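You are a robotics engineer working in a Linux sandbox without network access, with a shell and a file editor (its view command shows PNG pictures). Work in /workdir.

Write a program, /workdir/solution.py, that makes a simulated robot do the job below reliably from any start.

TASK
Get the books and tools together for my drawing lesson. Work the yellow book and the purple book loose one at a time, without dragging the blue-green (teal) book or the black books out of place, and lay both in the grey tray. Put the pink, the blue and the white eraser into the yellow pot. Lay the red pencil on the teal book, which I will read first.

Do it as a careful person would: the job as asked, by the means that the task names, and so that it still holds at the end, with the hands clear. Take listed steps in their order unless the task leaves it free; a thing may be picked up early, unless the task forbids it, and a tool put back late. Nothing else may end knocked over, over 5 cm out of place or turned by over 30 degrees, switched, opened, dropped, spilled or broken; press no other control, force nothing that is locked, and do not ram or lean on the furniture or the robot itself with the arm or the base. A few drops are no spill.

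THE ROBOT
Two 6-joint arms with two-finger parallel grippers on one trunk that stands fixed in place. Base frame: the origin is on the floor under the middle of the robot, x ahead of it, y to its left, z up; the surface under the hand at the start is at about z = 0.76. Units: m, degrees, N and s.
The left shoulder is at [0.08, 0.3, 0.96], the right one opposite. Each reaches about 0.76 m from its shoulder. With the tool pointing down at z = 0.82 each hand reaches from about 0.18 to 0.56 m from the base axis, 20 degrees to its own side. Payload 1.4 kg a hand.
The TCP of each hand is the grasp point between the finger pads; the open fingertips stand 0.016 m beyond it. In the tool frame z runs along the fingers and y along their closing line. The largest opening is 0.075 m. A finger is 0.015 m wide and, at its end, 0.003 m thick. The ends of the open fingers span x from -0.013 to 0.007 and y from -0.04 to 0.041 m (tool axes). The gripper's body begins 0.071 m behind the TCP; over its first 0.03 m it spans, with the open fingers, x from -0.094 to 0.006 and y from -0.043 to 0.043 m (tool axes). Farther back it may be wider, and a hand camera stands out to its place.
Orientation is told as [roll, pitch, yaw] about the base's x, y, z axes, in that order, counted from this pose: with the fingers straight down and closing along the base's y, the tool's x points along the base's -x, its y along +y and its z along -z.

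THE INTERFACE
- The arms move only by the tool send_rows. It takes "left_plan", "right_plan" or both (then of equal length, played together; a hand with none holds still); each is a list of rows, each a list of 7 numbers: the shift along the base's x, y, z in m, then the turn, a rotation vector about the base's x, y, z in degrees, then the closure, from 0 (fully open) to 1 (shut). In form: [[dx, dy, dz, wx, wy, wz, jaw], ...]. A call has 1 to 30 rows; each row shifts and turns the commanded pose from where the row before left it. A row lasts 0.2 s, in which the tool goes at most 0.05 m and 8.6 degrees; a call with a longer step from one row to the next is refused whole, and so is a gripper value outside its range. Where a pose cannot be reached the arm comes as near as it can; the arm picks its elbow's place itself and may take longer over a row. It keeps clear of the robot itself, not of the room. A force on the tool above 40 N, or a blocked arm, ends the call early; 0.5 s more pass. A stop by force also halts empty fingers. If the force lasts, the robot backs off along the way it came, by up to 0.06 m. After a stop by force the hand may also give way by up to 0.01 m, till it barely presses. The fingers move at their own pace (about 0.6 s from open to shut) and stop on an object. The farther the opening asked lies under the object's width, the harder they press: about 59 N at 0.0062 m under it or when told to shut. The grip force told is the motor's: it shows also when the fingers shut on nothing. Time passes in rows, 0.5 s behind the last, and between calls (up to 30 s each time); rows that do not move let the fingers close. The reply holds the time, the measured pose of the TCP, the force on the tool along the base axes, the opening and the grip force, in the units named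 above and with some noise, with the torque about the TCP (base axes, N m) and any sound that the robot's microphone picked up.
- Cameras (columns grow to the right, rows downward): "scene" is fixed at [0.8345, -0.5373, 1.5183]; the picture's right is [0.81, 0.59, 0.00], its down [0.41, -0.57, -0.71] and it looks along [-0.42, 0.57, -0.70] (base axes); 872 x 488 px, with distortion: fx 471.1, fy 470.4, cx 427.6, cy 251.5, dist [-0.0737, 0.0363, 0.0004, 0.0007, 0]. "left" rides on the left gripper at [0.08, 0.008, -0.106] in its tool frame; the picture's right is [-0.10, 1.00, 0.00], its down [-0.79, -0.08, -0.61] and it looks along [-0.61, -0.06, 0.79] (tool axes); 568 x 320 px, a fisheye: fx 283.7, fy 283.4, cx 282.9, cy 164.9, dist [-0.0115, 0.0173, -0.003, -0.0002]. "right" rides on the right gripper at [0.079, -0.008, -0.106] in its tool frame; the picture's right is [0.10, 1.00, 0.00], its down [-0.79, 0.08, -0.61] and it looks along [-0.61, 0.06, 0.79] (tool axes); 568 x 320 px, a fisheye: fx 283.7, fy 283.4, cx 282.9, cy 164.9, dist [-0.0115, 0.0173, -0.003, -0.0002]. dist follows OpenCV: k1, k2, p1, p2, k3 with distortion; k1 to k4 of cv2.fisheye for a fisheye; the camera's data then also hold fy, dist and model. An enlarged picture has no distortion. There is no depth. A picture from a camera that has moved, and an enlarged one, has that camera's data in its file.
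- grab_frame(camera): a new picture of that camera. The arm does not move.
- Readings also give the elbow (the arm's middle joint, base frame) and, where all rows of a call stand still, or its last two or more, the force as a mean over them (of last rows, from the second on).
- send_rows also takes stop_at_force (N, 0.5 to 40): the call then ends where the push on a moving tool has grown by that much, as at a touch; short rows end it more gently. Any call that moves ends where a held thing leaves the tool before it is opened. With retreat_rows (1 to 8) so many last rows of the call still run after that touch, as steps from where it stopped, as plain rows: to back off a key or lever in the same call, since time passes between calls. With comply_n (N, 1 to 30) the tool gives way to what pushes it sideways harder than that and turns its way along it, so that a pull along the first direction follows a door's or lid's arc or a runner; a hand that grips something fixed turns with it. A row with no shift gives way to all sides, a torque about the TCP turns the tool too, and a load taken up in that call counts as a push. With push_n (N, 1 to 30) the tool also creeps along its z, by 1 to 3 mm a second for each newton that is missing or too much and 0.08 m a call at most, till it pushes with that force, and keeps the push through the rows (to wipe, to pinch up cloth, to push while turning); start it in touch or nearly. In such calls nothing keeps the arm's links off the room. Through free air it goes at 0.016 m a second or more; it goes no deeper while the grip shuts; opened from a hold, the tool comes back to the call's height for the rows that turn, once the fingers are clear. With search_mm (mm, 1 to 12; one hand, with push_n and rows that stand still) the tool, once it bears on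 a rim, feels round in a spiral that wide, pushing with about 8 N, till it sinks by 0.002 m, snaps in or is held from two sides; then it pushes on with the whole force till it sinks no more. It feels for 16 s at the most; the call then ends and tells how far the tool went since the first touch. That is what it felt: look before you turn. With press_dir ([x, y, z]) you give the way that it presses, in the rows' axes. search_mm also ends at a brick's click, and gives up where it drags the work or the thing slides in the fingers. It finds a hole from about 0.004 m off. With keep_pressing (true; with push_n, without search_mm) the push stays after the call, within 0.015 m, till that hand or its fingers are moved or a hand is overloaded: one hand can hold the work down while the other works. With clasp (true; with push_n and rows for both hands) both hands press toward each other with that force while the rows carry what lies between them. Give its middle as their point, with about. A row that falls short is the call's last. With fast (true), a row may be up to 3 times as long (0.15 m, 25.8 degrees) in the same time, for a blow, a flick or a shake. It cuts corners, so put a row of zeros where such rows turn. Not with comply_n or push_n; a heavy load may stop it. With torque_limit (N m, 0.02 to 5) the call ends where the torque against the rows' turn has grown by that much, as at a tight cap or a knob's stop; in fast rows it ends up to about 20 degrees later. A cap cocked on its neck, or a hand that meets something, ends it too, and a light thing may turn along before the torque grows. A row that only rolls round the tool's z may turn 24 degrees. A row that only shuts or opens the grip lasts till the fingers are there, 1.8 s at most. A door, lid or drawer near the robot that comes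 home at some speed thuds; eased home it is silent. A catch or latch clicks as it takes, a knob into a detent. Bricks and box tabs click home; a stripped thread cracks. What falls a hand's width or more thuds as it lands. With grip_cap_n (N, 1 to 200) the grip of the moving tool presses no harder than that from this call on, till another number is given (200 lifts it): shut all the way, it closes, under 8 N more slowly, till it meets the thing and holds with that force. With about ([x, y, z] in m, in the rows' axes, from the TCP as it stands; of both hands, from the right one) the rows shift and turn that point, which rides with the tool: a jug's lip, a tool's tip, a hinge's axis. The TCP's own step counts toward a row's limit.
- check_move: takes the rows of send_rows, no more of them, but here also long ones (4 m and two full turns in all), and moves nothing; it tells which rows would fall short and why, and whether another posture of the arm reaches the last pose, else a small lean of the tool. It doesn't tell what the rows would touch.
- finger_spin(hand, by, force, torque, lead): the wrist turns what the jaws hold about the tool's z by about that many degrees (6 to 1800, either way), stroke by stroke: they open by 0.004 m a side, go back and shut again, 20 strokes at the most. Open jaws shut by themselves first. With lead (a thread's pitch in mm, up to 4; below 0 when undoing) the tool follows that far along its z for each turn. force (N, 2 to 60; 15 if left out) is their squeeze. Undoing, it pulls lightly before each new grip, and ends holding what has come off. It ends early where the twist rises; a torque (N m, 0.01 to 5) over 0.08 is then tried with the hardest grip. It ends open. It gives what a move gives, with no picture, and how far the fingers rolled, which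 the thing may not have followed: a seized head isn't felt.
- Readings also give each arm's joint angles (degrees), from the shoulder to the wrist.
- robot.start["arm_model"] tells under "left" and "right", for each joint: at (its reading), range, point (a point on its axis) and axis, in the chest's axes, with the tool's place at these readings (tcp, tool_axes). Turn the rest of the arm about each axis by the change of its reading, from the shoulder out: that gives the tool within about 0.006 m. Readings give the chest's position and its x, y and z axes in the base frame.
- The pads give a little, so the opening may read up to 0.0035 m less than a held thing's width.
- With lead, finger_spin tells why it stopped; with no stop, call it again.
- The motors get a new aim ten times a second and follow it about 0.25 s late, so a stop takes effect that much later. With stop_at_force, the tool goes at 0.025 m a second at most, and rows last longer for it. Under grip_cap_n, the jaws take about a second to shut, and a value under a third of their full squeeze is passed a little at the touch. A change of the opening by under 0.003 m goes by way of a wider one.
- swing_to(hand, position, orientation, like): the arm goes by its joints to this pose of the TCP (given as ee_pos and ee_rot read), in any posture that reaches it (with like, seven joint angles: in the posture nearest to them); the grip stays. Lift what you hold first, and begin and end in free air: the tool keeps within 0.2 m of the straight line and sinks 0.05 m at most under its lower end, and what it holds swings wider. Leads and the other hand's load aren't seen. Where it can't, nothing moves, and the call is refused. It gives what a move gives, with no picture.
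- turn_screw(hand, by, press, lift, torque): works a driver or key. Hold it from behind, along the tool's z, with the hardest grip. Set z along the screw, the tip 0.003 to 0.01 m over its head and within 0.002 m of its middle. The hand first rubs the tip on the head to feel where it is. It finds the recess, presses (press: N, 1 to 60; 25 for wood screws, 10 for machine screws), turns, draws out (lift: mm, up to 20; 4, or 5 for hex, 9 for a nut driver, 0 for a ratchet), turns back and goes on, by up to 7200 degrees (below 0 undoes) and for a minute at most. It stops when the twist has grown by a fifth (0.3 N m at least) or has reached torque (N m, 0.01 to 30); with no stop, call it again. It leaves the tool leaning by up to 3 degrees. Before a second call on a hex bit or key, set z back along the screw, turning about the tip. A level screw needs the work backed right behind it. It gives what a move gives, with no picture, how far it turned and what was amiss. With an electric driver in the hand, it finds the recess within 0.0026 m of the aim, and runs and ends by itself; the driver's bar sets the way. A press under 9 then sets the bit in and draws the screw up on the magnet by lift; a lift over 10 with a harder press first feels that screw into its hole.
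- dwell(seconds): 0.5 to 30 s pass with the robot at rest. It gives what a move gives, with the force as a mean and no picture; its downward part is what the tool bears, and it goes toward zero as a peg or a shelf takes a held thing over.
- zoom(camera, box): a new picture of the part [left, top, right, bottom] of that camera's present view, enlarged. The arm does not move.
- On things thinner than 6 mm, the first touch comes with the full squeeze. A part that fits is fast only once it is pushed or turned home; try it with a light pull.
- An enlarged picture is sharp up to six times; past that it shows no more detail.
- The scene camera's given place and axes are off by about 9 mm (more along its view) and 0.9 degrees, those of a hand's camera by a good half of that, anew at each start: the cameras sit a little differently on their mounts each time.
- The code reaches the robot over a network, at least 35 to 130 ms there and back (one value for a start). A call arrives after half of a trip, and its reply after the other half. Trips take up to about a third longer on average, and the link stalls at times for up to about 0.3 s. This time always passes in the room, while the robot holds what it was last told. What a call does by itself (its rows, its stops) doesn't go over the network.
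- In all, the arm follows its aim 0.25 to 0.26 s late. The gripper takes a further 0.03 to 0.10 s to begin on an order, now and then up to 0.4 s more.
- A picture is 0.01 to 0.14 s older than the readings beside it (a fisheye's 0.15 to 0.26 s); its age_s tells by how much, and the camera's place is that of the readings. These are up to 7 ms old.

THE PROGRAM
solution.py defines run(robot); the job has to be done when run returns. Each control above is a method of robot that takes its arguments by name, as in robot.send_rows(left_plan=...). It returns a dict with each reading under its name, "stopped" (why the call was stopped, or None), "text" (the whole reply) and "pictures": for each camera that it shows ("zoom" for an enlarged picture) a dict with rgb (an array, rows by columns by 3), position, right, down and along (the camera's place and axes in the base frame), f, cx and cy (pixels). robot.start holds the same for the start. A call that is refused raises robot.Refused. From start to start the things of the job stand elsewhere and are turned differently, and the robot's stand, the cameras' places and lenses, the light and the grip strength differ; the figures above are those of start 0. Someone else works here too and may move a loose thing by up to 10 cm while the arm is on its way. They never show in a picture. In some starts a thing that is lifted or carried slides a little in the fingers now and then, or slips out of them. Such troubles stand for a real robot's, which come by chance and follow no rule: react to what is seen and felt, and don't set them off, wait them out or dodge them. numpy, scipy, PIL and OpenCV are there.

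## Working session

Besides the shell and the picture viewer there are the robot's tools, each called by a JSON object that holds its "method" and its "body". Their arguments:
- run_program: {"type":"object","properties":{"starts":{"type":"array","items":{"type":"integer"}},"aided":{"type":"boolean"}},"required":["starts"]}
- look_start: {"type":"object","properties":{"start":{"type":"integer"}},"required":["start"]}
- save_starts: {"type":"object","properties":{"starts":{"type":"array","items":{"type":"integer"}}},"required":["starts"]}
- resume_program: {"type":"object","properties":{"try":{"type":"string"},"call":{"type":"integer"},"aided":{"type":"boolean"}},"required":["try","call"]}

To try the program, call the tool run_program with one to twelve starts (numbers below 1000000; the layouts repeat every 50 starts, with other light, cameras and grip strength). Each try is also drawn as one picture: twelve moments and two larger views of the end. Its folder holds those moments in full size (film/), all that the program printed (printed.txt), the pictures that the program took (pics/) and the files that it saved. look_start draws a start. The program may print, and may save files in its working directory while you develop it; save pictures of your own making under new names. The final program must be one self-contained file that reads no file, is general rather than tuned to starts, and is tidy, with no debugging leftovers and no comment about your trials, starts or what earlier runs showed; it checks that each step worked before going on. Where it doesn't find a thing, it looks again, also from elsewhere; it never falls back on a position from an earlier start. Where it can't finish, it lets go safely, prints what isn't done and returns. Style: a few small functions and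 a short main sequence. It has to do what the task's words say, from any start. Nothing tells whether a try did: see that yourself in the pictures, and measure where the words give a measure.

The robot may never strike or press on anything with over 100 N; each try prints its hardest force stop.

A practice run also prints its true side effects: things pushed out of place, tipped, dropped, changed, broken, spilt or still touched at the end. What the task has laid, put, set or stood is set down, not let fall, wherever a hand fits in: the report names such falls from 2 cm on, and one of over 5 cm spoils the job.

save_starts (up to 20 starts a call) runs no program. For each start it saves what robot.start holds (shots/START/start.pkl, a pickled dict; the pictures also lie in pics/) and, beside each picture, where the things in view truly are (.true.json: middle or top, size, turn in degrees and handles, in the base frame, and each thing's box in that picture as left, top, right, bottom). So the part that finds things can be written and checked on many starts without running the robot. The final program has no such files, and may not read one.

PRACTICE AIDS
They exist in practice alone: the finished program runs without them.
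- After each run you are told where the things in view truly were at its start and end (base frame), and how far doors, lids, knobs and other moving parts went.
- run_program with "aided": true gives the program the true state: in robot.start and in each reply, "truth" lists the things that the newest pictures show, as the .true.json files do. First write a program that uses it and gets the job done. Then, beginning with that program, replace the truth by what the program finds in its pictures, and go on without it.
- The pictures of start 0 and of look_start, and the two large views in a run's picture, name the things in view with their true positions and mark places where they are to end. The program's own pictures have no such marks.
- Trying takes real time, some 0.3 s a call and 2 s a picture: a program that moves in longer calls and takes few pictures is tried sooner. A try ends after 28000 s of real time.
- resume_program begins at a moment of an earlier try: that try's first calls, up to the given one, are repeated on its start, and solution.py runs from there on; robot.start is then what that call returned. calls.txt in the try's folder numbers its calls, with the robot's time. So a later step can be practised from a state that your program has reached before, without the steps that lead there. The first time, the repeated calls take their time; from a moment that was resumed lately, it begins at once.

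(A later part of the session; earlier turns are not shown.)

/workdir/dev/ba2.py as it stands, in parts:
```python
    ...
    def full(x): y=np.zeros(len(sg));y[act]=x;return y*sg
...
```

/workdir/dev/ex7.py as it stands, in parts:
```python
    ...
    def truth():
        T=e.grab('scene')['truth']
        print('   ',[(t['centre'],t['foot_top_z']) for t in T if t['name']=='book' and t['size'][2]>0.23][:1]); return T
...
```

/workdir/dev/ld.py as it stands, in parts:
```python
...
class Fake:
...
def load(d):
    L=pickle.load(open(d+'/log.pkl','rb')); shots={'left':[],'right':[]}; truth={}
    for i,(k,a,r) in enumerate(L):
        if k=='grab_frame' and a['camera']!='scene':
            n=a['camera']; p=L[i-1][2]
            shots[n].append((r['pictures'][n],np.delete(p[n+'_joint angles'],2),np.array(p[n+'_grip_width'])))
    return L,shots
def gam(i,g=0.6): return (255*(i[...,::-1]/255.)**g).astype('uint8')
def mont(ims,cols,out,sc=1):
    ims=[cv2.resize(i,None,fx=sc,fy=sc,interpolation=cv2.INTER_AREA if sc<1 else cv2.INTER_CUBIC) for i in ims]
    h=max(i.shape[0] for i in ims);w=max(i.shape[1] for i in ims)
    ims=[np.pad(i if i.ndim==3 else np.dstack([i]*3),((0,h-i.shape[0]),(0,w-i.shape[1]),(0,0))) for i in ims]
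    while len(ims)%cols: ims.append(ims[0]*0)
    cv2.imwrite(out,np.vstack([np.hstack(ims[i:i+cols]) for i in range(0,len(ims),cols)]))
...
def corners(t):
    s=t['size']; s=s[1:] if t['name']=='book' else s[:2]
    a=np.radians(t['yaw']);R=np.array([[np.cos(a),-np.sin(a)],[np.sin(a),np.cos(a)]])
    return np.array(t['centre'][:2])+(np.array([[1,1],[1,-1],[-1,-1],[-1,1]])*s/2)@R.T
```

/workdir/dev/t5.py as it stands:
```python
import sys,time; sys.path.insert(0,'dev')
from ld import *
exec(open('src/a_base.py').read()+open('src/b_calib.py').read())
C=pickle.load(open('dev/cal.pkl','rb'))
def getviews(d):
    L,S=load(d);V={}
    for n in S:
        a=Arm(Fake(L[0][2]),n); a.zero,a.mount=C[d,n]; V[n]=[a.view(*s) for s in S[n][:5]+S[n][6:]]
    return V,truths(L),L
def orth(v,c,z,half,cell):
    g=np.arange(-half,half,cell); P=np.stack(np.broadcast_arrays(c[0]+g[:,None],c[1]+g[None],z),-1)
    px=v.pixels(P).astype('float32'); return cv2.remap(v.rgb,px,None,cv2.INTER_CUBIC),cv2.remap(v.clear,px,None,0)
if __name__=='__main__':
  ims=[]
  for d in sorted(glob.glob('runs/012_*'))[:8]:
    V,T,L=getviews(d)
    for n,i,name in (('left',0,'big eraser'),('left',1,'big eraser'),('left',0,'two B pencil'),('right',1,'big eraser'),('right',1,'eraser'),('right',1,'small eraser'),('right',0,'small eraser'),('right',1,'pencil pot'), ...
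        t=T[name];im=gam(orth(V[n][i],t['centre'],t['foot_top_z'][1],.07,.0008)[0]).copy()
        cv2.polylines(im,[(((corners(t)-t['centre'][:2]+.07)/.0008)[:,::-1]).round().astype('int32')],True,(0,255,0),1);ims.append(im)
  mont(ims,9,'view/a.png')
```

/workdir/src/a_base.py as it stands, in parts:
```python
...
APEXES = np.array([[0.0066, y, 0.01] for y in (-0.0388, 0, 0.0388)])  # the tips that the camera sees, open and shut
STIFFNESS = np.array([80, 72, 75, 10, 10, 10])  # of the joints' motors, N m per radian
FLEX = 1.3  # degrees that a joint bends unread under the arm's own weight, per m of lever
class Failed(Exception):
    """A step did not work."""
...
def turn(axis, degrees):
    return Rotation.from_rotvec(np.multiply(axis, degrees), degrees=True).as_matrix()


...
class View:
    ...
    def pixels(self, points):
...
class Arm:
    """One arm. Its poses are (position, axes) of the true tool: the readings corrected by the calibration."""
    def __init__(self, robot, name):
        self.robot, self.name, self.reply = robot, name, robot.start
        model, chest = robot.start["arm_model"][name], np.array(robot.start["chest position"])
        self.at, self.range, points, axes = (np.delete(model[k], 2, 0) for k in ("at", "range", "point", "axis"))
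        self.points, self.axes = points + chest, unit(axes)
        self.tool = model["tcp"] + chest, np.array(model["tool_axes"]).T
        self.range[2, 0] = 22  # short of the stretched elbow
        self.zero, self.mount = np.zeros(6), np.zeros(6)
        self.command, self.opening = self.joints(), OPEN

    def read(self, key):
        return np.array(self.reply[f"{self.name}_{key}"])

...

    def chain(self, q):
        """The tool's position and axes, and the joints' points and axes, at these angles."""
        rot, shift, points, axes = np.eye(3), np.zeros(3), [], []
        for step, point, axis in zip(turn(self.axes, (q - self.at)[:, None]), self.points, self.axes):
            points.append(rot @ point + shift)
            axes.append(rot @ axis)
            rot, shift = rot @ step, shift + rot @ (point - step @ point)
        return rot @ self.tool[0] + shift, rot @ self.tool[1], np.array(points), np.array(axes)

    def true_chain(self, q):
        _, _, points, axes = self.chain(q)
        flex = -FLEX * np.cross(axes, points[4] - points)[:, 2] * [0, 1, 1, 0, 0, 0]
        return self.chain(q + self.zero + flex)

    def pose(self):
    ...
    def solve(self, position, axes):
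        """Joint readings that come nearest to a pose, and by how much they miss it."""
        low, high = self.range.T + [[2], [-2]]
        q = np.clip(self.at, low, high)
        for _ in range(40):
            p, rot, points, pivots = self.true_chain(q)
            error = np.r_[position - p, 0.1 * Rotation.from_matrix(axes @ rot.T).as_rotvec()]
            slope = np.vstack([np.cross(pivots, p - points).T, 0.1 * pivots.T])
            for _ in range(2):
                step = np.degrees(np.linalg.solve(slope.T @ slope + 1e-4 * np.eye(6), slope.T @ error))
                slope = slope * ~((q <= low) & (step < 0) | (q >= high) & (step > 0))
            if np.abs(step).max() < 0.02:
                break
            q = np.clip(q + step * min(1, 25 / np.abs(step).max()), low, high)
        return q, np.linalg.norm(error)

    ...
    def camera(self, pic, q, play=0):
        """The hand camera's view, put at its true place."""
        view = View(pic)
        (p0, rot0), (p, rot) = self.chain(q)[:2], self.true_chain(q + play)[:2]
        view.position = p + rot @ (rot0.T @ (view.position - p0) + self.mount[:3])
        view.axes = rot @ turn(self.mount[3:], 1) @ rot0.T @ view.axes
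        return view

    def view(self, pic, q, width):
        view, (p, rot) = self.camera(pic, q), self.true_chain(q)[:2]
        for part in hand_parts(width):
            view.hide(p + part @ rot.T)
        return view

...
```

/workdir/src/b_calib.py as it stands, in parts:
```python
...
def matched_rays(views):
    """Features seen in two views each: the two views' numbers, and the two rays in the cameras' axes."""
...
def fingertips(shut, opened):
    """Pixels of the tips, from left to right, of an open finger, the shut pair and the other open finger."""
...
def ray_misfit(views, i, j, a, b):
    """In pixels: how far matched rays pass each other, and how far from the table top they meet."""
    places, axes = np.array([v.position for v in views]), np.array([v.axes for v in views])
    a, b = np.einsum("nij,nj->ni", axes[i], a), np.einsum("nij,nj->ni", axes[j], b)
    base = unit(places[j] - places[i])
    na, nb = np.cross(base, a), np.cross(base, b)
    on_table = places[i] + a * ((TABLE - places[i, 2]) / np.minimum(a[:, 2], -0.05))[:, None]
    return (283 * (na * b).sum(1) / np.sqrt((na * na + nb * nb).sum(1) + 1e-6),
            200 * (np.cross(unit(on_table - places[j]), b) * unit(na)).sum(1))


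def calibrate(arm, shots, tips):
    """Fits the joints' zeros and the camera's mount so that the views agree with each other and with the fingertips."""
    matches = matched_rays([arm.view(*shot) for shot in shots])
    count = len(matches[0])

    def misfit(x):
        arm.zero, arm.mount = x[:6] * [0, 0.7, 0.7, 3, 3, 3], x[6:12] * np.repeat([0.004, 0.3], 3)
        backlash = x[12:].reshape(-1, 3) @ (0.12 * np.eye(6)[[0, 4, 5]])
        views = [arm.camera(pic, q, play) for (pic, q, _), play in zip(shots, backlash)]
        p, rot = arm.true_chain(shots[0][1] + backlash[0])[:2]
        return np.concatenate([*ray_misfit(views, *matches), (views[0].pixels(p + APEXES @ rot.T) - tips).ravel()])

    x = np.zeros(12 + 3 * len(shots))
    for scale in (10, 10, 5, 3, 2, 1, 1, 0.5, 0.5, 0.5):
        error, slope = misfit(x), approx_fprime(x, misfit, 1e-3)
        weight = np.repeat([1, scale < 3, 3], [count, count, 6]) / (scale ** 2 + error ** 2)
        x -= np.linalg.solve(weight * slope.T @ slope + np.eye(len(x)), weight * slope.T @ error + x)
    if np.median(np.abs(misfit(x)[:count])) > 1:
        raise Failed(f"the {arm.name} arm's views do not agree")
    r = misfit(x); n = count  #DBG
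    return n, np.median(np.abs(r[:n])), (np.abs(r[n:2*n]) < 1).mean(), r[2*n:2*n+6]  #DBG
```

View /workdir/view/a.png

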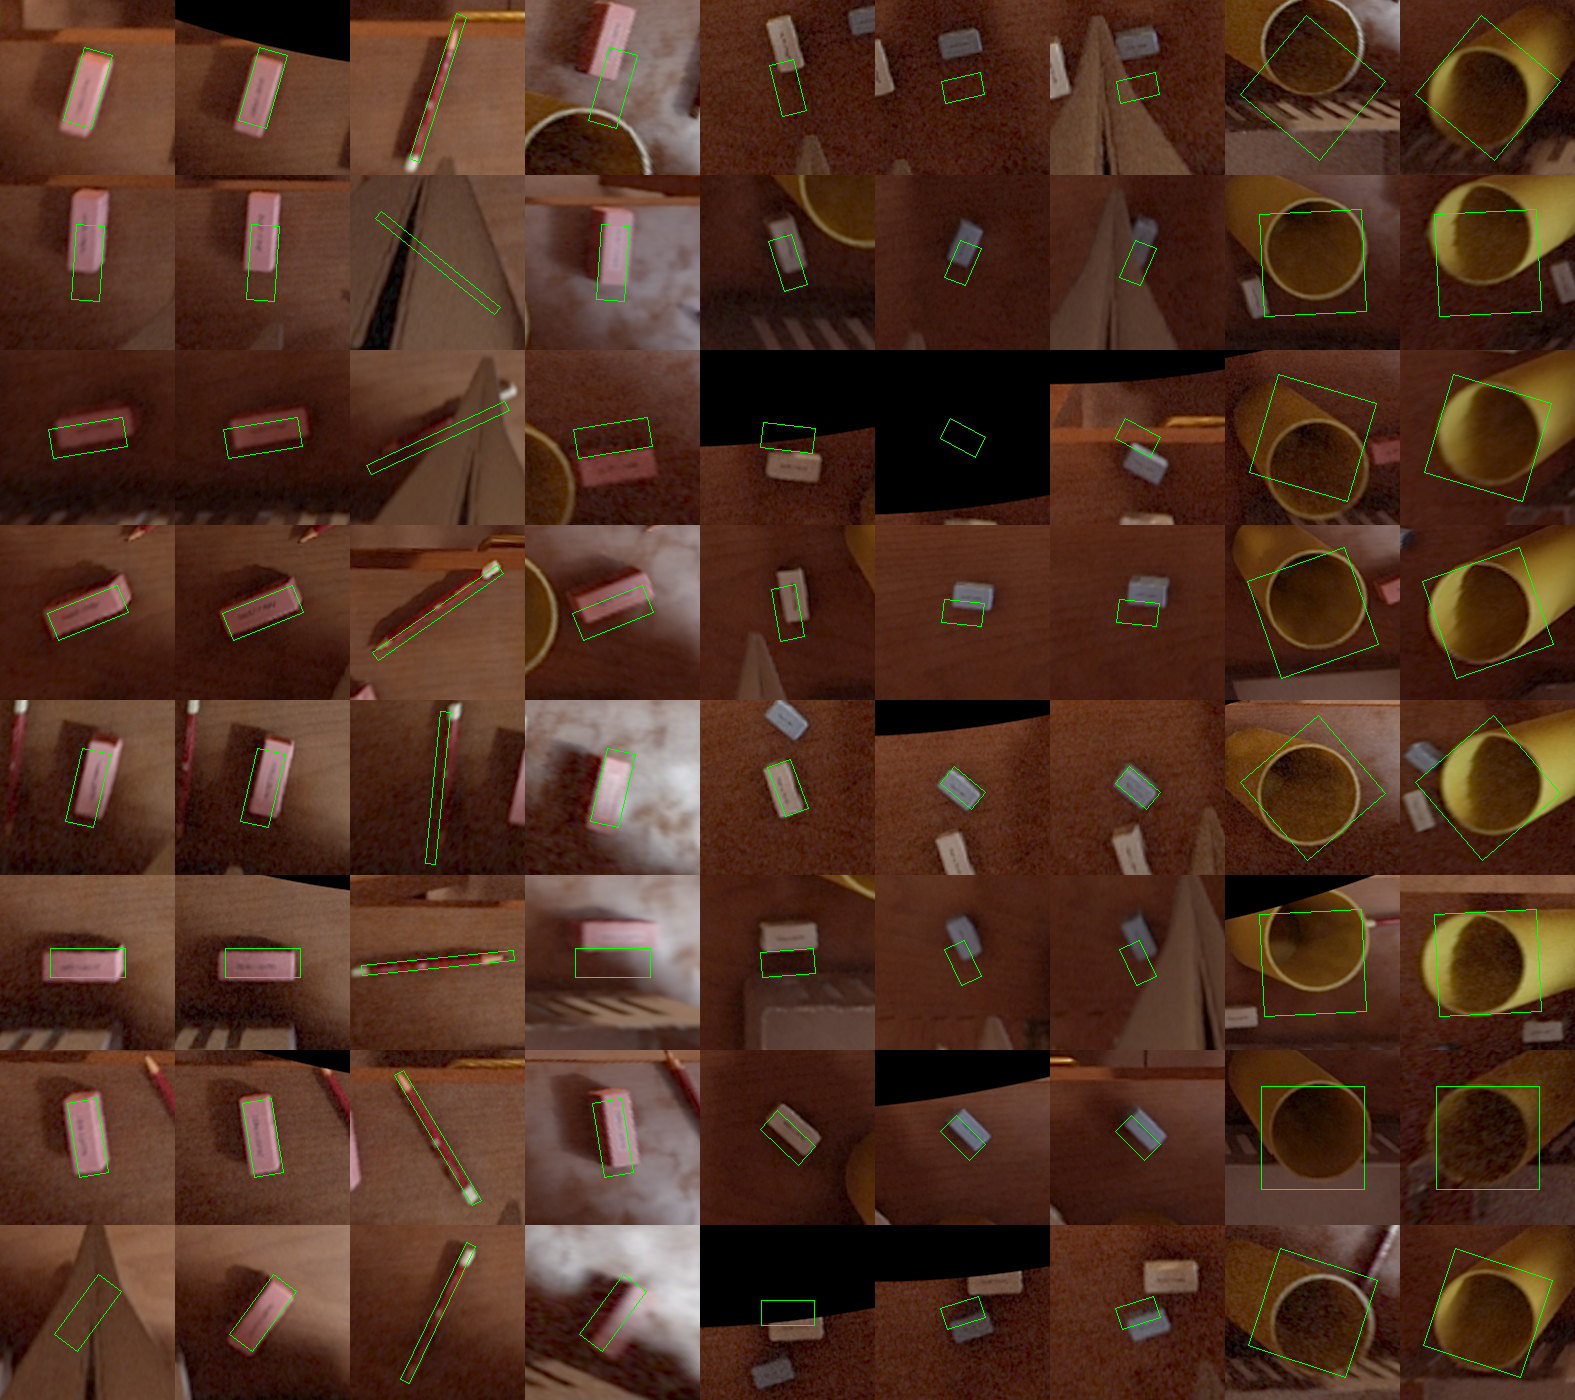

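```bash
cd /workdir && cat > dev/t6.py <<'E'
exec(open('dev/t5.py').read().split("if __name")[0])
ims=[]
for d in ('runs/012_start0','runs/012_start12','runs/012_start11'):
    V,T,L=getviews(d)
    for n,ii in (('right',(1,2,3,5,7)),('left',(0,1,2,5,6))):
      for i in ii:
        im=None
        for z,names in((.772,('big eraser','eraser','small eraser','two B pencil','drawing tray')),(.93,('book4',))):
            o=gam(orth(V[n][i],(.5,0),z,.4,.0025)[0]).copy()
            for name in names: cv2.polylines(o,[(((corners(T[name])-(.5,0)+.4)/.0025)[:,::-1]).round().astype('int32')],True,(0,255,0),1)
            if im is None: im=o
            else: im[140:,205:]=o[140:,205:]
        ims.append(im[50:270])
mont(ims,5,'view/a.png',1.1)
E
python dev/t6.py
```

```text
(no output)
```

View /workdir/view/a.png

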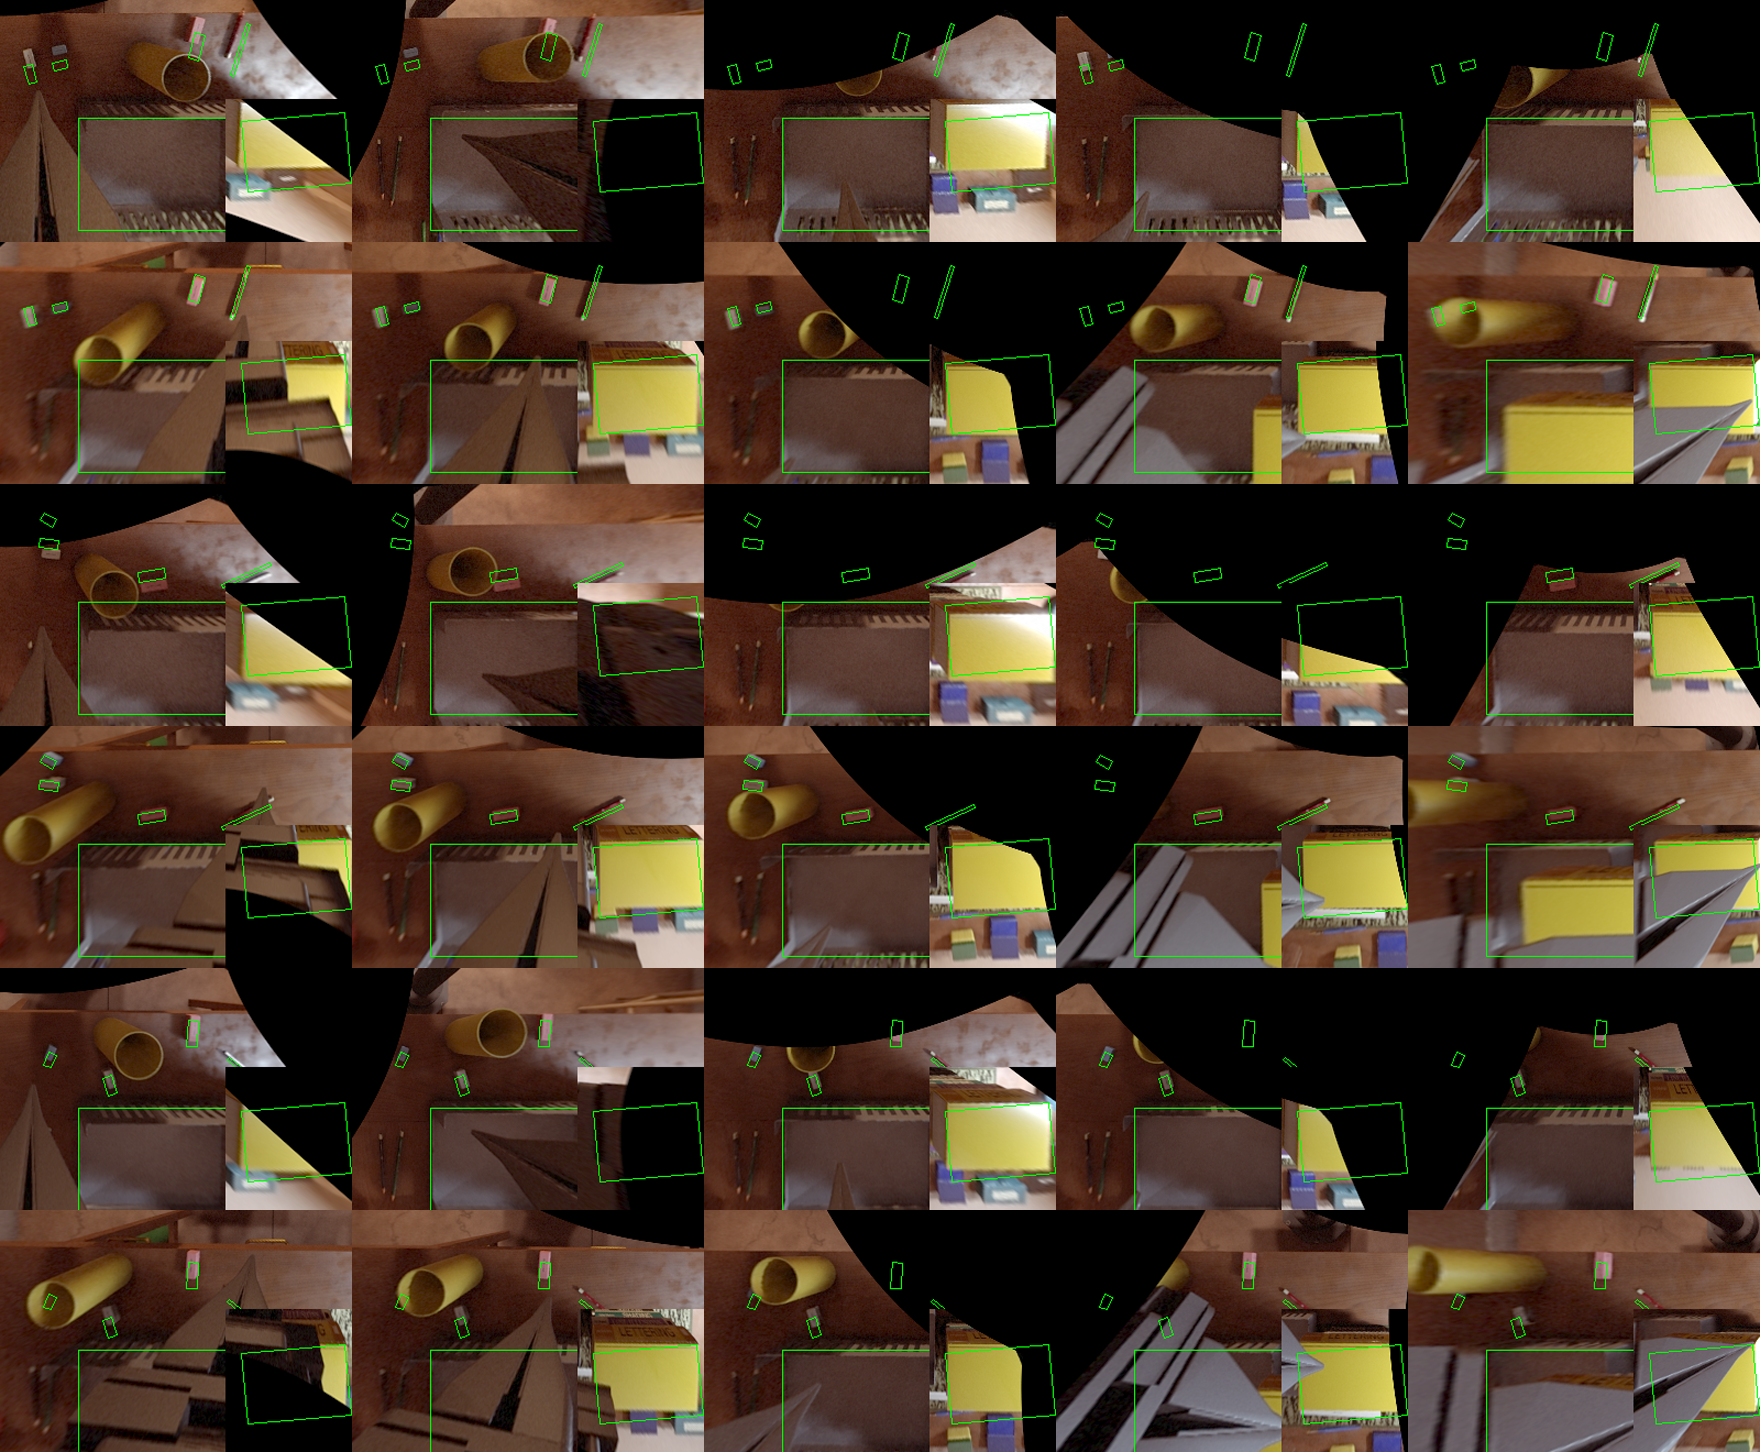

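```bash
cd /workdir && python - <<'E'
s=open('src/b_calib.py').read()
s=s[:s.index('def calibrate')]+'''def calibrate(arms, shots, tips):
    """Fits the arms' errors so that the views agree with each other, with the table top and with the fingertips."""
    matches = matched_rays([arm.view(*shot) for arm, shot in shots])
    count = len(matches[0])

    def misfit(x):
        fingers = []
        for arm, errors in zip(arms, x[:30].reshape(2, 15) * ERRORS):
            arm.correct(*np.split(errors, [6, 12]))
            (pic, q, _), pixels = tips[arm]
            p, rot = arm.true_chain(q)[:2]
            fingers += list(arm.camera(pic, q).pixels(p + APEXES @ rot.T) - pixels)
        backlash = x[30:].reshape(-1, 3) @ (0.12 * np.eye(6)[[0, 4, 5]])
        views = [arm.camera(pic, q, play) for (arm, (pic, q, _)), play in zip(shots, backlash)]
        return np.concatenate([*ray_misfit(views, *matches), *fingers])

    x = np.zeros(30 + 3 * len(shots))
    for scale in (15, 10, 5, 3, 2, 1, 1, 0.5, 0.5, 0.5):
        error, slope = misfit(x), approx_fprime(x, misfit, 1e-3)
        weight = np.repeat([1, scale < 3, 10], [count, count, 12]) / (scale ** 2 + error ** 2)
        x -= np.linalg.solve(weight * slope.T @ slope + np.eye(len(x)), weight * slope.T @ error + x)
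    if np.median(np.abs(misfit(x)[:count])) > 1:
        raise Failed("the hand cameras' views do not agree")
    r = misfit(x); n = count  #DBG
    return n, np.median(np.abs(r[:n])), (np.abs(r[n:2*n]) < 1).mean(), r[2*n:], x[:30].reshape(2, 15) * ERRORS  #DBG
'''
open('src/b_calib.py','w').write(s)
s=open('src/a_base.py').read()
s=s.replace("STIFFNESS =","ERRORS = np.repeat([0.5, 3, 0.004, 0.3, 0.003], 3)  # usual errors: arm and wrist zeros, camera's place and turn, tool's place\nSTIFFNESS =")
s=s.replace("self.zero, self.mount = np.zeros(6), np.zeros(6)","self.zero, self.mount, self.shift = np.zeros(6), np.zeros(6), np.zeros(3)")
s=s.replace("def chain(self, q):","def chain(self, q, shift=0):").replace("rot, shift, points, axes = np.eye(3), np.zeros(3), [], []","rot, points, axes = np.eye(3), [], []")
s=s.replace("return self.chain(q + self.zero + flex)\n",'''return self.chain(q + self.zero + flex, self.shift)

    def correct(self, zero, mount, offset):
        """Sets the joints' zeros, the camera's mount and how far off the tool is in the home posture."""
        self.zero, self.mount = zero, mount
        self.shift = self.shift + offset + self.chain(HOME)[0] - self.true_chain(HOME)[0]
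''').replace("STIFFNESS =","HOME = np.array([0, 27, 93, 60, 90, 0])\nSTIFFNESS =").replace("q = np.clip(self.at, low, high)","q = HOME")
s=s.replace("""    return Rotation.from_rotvec(np.multiply(axis, degrees), degrees=True).as_matrix()""","""    return cv2.Rodrigues(axis * np.radians(degrees))[0]""")
s=s.replace("""        for step, point, axis in zip(turn(self.axes, (q - self.at)[:, None]), self.points, self.axes):
""","""        for angle, point, axis in zip(q - self.at, self.points, self.axes):
            step = turn(axis, angle)
""")
open('src/a_base.py','w').write(s)
E
cat > dev/t3.py <<'E'
import sys,time; sys.path.insert(0,'dev')
from ld import *
exec(open('src/a_base.py').read()+open('src/b_calib.py').read())
C={}
for d in sorted(glob.glob('runs/012_*')):
    L,S=load(d); arms=[Arm(Fake(L[0][2]),n) for n in S]; t0=time.time()
    tips={a:(S[a.name][4],fingertips(*[a.view(*s) for s in S[a.name][4:6]])) for a in arms}
    o=calibrate(arms,[(a,s) for a in arms for s in S[a.name][:5]+S[a.name][6:]],tips); print(d[9:],o[0],np.round(o[1:3],2),o[3].round(1),round(time.time()-t0,1))
    for a,e in zip(arms,o[4]):
        print('   ',a.zero.round(2),(a.mount[:3]*1000).round(1),a.mount[3:].round(2),(e[12:]*1000).round(1),(a.shift*1000).round(1))
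        C[d,a.name]=a.zero,a.mount,a.shift
pickle.dump(C,open('dev/cal.pkl','wb'))
E
python dev/t3.py; sed -i 's/a.zero,a.mount=C/a.zero,a.mount,a.shift=C/' dev/t5.py; python dev/t5.py
```

```text
start0 1383 [0.17 0.7 ] [-0.4  0.1 -0.  -0.2  0.5  0.   0.3  0.1 -0.2 -0.2  0.1  0.1] 7.4
    [-0.39 -0.43 -0.45 -2.63 -2.05 -1.77] [-0.2  0.4 -4.3] [-0.07  0.    0.04] [ 1.6 -1.1 -2.6] [-9.9  1.2 -0.7]
    [ 0.07 -0.62  0.77  6.35  0.14  0.12] [-2.8  5.9  5.4] [-0.18 -0.52  0.02] [-1.6  1.1 -3.7] [30.7  1.  -7.2]
start11 2229 [0.18 0.6 ] [ 0.4  0.1 -0.3  0.1  0.2 -0.2  0.2 -0.1 -0.1  0.2 -0.1 -0.1] 9.3
    [-0.38 -0.17 -0.73  5.   -1.91 -8.35] [-0.7  2.1 -8.5] [ 0.04  0.05 -0.11] [ 1. -2. -3.] [19.8 -5.  -6.9]
    [-0.1  -0.74  0.72  1.66  0.66  5.77] [5.4 4.5 1.6] [0.74 0.5  0.21] [-1.   2.  -3.7] [11.4  0.1 -2.6]
start12 2384 [0.19 0.66] [ 0.2  1.  -0.  -0.1  0.3 -0.1  0.3  0.1 -0.4 -0.2 -0.1  0.1] 8.0
    [ 0.49  0.08 -0.54  2.67  2.3  -0.59] [ 2.8  6.  -6.6] [0.06 0.41 0.38] [-1.2 -0.7  0.7] [ 9.7 -5.   0.9]
    [ 0.13  0.12 -0.18 -6.72 -0.54  1.47] [  0.7   0.9 -13.8] [ 0.35 -0.54 -0.3 ] [ 1.2  0.7 -1. ] [-25.3  -2.8   7. ]
start2 2406 [0.16 0.73] [-0.1  0.1  0.2  0.2  0.  -0.1  0.1 -0.  -0.1 -0.1  0.1  0. ] 8.4
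    [-0.17  0.48 -1.01  0.71  0.12  4.37] [-5.4  5.6  0.9] [-0.36 -0.21  0.03] [-0.1 -2.  -3.4] [ 0.6 -0.  -0.6]
    [-0.2  -0.13  0.61  0.42 -1.24 -0.17] [ 5.4  3.4 -6.9] [-0.06 -0.16  0.54] [ 0.1  2.  -4.7] [ 7.7 -0.3  0.4]
start22 2298 [0.2  0.68] [ 0.1 -0.1 -0.   0.1 -0.2  0.1  0.  -0.2 -0.1  0.2  0.1 -0. ] 8.5
    [ 0.07 -0.06 -0.65  1.6   2.7   0.55] [1.8 3.7 0.9] [-0.26  0.16 -0.25] [ 0.9 -2.  -3. ] [ 6.6 -9.  -3. ]
    [ 0.32 -0.25  0.21 -2.1   1.07 -3.03] [-0.8  2.8 -2.6] [-0.1   0.27  0.06] [-0.9  2.  -2.3] [-6.3  5.4  2.6]
start28 2533 [0.19 0.74] [ 0.7 -0.  -0.3  0.5  0.4 -0.2  0.6 -0.2 -0.1  0.8 -0.2 -0.1] 8.2
    [-0.54 -0.39 -1.01 -0.65 -1.69 -0.77] [-6.7  3.9  3.2] [ 0.15 -0.98  0.53] [ 0.5 -2.3 -2.7] [-5.5 -1.2 -3.8]
    [-0.39 -0.79  0.55  3.3  -0.27 -1.46] [ 1.7 -0.8 -2.8] [-0.41  0.02  0.27] [-0.5  2.3  1.1] [17.8  4.8 -0.4]
start3 2039 [0.2  0.69] [ 0.  -0.2 -0.1  0.3 -0.  -0.  -0.  -0.1  0.1  0.3 -0.1 -0.1] 7.8
    [-0.49 -0.11 -0.5  -0.5  -1.71 -2.06] [ 2.8  0.2 -4.6] [ 0.21 -0.14 -0.19] [ 0.3 -2.6 -1.9] [-2.  -2.1  0.3]
    [-0.41 -0.49  0.38  0.58 -0.93  4.27] [ 2.4 -0.7 -5.5] [ 0.   -0.59  0.29] [-0.3  2.6 -1.4] [ 6.1 -1.   0.7]
start38 2094 [0.2  0.61] [ 0.  -0.1 -0.1  0.2  0.1 -0.1  0.2 -0.1 -0.4  0.2  0.1 -0.1] 7.8
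    [-0.43 -0.19 -0.27 -1.96  0.17  1.81] [ 1.1 -3.8 -5.5] [-0.01 -0.19 -0.15] [-1.3 -2.6 -2. ] [-8.6 -4.3  1.6]
    [-0.81 -0.54  0.52 -4.1  -2.07  0.56] [ 0.1 -4.1 -9.2] [ 0.45 -0.25 -0.12] [ 1.3  2.6 -3.3] [-11.2   1.1   2.3]
start39 2721 [0.2  0.73] [ 0.5  0.5  0.1 -0.   0.9 -0.3  1.3 -0.1  0.   0.5 -0.2 -0.2] 9.2
    [-0.32  0.5  -0.97  3.9   0.19 -1.57] [ 1.5  1.8 -4. ] [ 0.46 -0.17  0.96] [ 0.2 -1.8 -1.1] [14.5 -5.4 -1.2]
    [-0.27  0.17  0.54 -0.27 -0.2  -2.2 ] [-6.1  5.2 -1.2] [-0.08  0.37 -0.02] [-0.2  1.8 -0.1] [4.6 4.4 7.1]
start4 2605 [0.16 0.73] [ 0.  -0.3 -0.   0.1 -0.5  0.6 -0.1 -0.1 -0.1  0.7  0.2 -0.1] 8.1
    [ 0.39  0.11 -0.51 -3.62  2.64 -3.06] [  6.1  -0.3 -12.2] [-0.09  0.02  0.02] [-1.5 -0.3 -2.6] [-16.8  -7.9   2.6]
    [-0.06 -0.03  0.37 -2.03 -1.14 -3.15] [ 1.1  5.3 -1.9] [ 0.21 -0.15 -0.13] [ 1.5  0.3 -5.2] [-2.3 -0.2  1.7]
start7 2800 [0.17 0.72] [-0.1  0.4  0.2 -0.1  1.  -0.2  0.2  0.1 -0.3 -0.1  0.2  0. ] 7.7
    [-0.13 -0.05 -0.44  1.21  0.22 -2.24] [ 1.   2.1 -0.2] [-0.29 -0.64  0.1 ] [-0.7 -2.4 -2.5] [ 4.6 -5.5 -1.2]
    [-0.33 -0.3  -0.07 -1.91 -0.58  4.67] [-1.7 -0.9 -2.4] [-0.1   0.04  0.05] [ 0.8  2.5 -1.7] [-5.5 -0.8  1.9]
start8 1766 [0.18 0.68] [ 0.2 -0.2 -0.   0.3 -0.3  0.1  0.  -0.1  0.1  0.5 -0.1 -0.2] 8.5
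    [-0.12 -0.32 -0.36 -1.02  0.18 -0.08] [-1.9  1.4  0.1] [ 0.03 -0.14  0.23] [-1.  -0.3 -3.2] [-5.  -1.6 -1.4]
    [-0.42  0.01  0.01  4.6  -1.9   1.94] [-2.6  1.7 -1.2] [ 0.   -0.34  0.02] [ 1.1  0.3 -0.6] [22.8 -4.3 -1.1]
```

View /workdir/view/a.png

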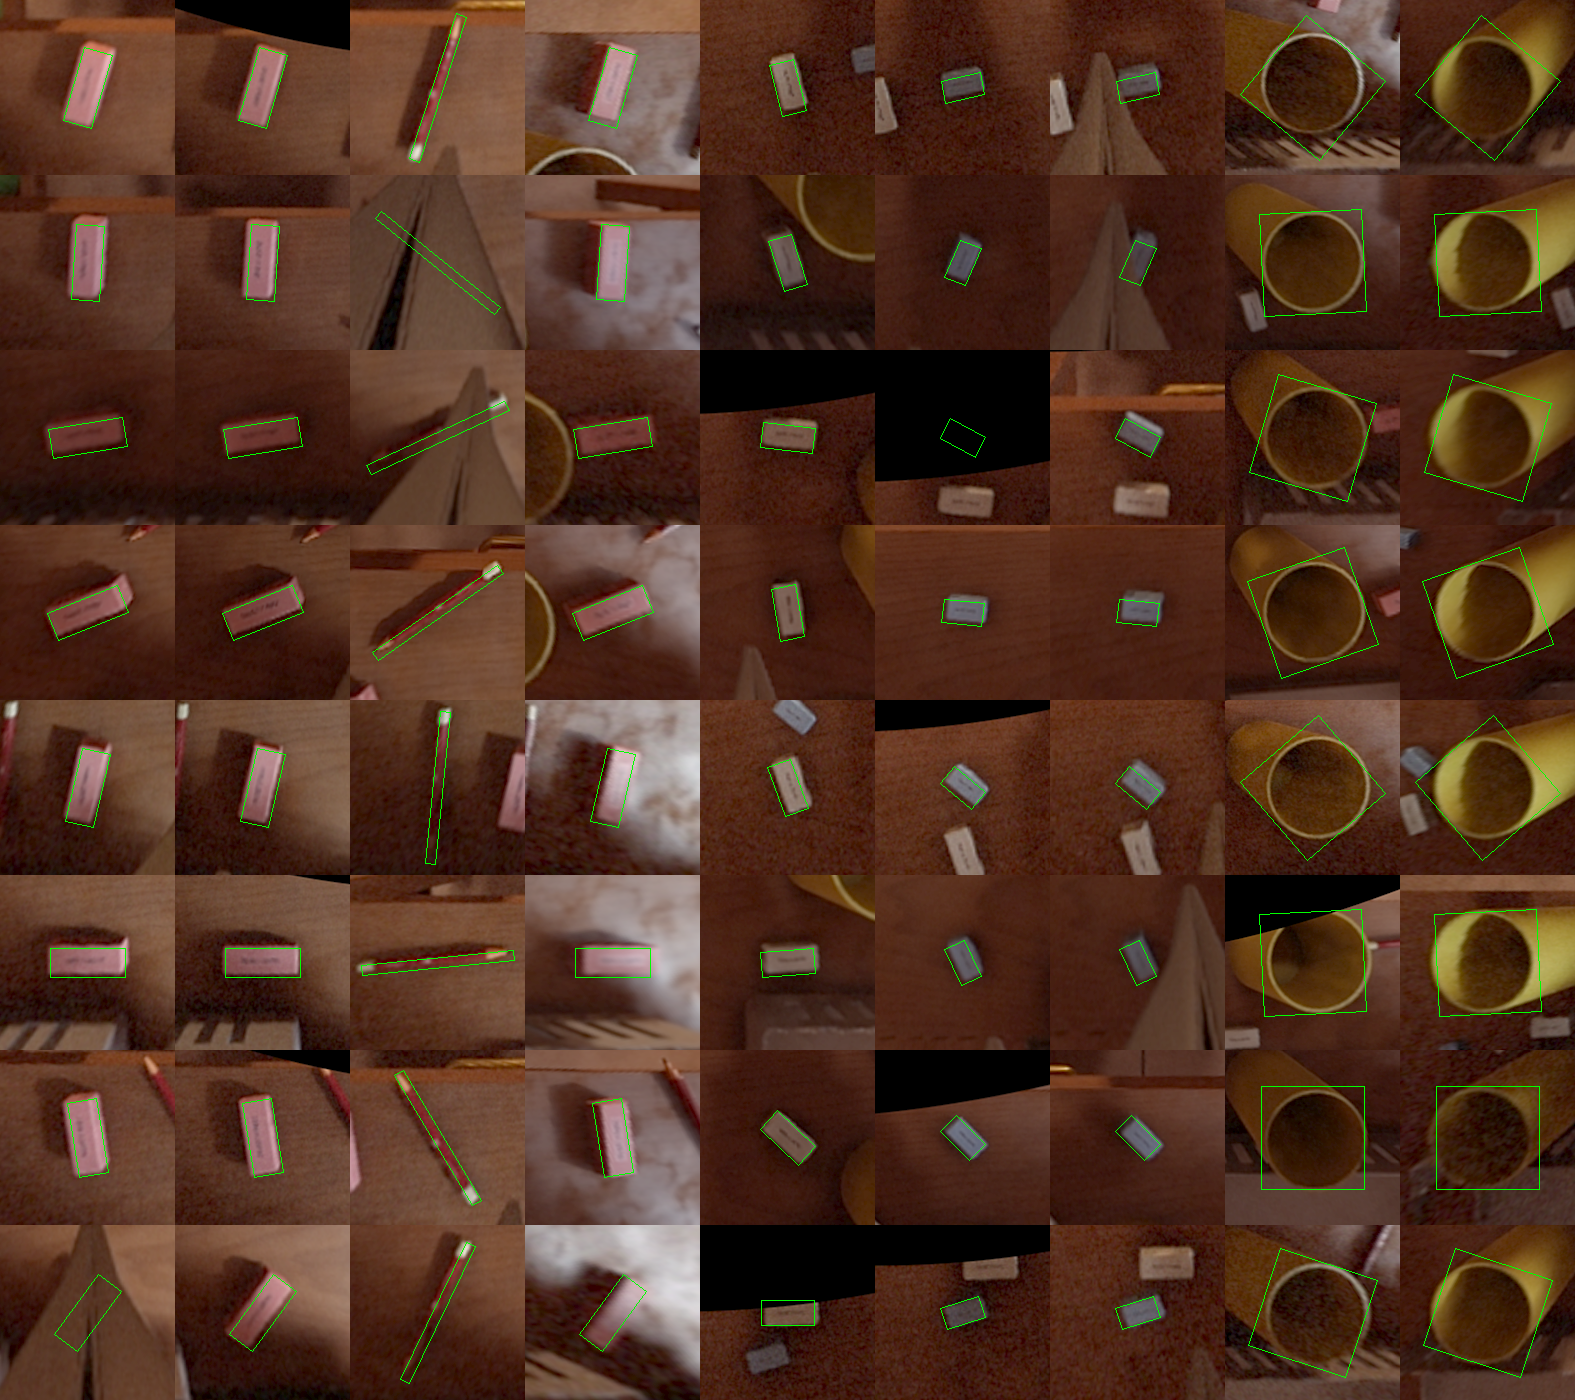

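```bash
cd /workdir
sed -i 's/((TABLE - places\[i, 2\])/((TABLE + 0.001 - places[i, 2])/' src/b_calib.py; python dev/t3.py >/dev/null
cat > dev/t7.py <<'E'
exec(open('dev/t5.py').read().split("if __name")[0])
import collections
D=collections.defaultdict(list)
for d in sorted(glob.glob('runs/012_*')):
    V,T,L=getviews(d)
    for n in V:
      for i,v in enumerate(V[n]):
        for name in ('big eraser','eraser','small eraser','two B pencil','pencil pot','book4','drawing tray'):
            t=T[name];half=max(t['size'])/2+.03;cell=.001;z=t['foot_top_z'][1] if name!='drawing tray' else .764
            if np.linalg.norm(v.position[:2]-t['centre'][:2])>.35: continue
            im,m=orth(v,t['centre'],z,half,cell)
            k=np.zeros(m.shape,'uint8');cv2.fillPoly(k,[(((corners(t)-t['centre'][:2]+half)/cell)[:,::-1]).round().astype('int32')],1)
            ins=cv2.erode(k,np.ones((3,3)))>0; ring=(cv2.dilate(k,np.ones((25,25)))-cv2.dilate(k,np.ones((11,11))))>0
            if m[ins].mean()<.7: continue
            lg=np.log(im+6.)@np.array([[1/3,1/3,1/3],[1,-1,0],[0,1,-1]]).T
            D[name].append(np.r_[np.median(lg[ins&(m>0)],0),np.median(lg[ring&(m>0)],0)])
W=np.full((600,1800,3),255,'uint8')
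col={'big eraser':(180,100,255),'eraser':(0,0,0),'small eraser':(255,0,0),'two B pencil':(0,0,200),'pencil pot':(0,150,150),'book4':(0,220,220),'drawing tray':(0,200,0)}
for name,a in D.items():
    a=np.array(a);print(name,len(a),'in',a[:,:3].mean(0),a[:,:3].std(0),'diff',(a[:,:3]-a[:,3:]).mean(0),(a[:,:3]-a[:,3:]).std(0))
    for r in a:
        cv2.circle(W,(int(100+r[1]*300),int(450-r[2]*220)),3,col[name],-1)
        if 'eras' in name or 'two' in name: cv2.circle(W,(int(100+r[4]*300),int(450-r[5]*220)),2,(170,170,170),-1)
        e=r[:3]-r[3:];cv2.circle(W,(int(900+e[1]*300),int(400-e[2]*220)),3,col[name],-1);cv2.circle(W,(int(1500+e[1]*300),int(350-e[0]*170)),3,col[name],-1)
for x,y in((100,450),(900,400),(1500,350)): cv2.drawMarker(W,(x,y),(0,0,0),0,200)
cv2.imwrite('view/a.png',W)
E
python dev/t7.py
```

```text
big eraser 62 in [4.058 0.729 0.032] [0.372 0.158 0.082] diff [ 1.188 -0.109 -0.301] [0.227 0.092 0.119]
two B pencil 48 in [3.487 0.993 0.126] [0.335 0.272 0.144] diff [ 0.024  0.335 -0.231] [0.26  0.243 0.125]
pencil pot 61 in [2.777 0.735 0.731] [0.131 0.058 0.16 ] diff [-0.203 -0.048  0.383] [0.244 0.117 0.123]
drawing tray 37 in [3.406 0.536 0.205] [0.132 0.037 0.033] diff [ 0.603 -0.069  0.005] [0.167 0.06  0.04 ]
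book4 70 in [4.666 0.135 1.293] [0.106 0.029 0.129] diff [ 0.724 -0.238  0.928] [0.272 0.137 0.125]
eraser 37 in [4.114 0.313 0.163] [0.239 0.058 0.054] diff [ 1.41  -0.566 -0.176] [0.081 0.087 0.117]
small eraser 36 in [ 4.016  0.081 -0.115] [0.208 0.082 0.062] diff [ 1.098 -0.824 -0.515] [0.078 0.052 0.092]
```

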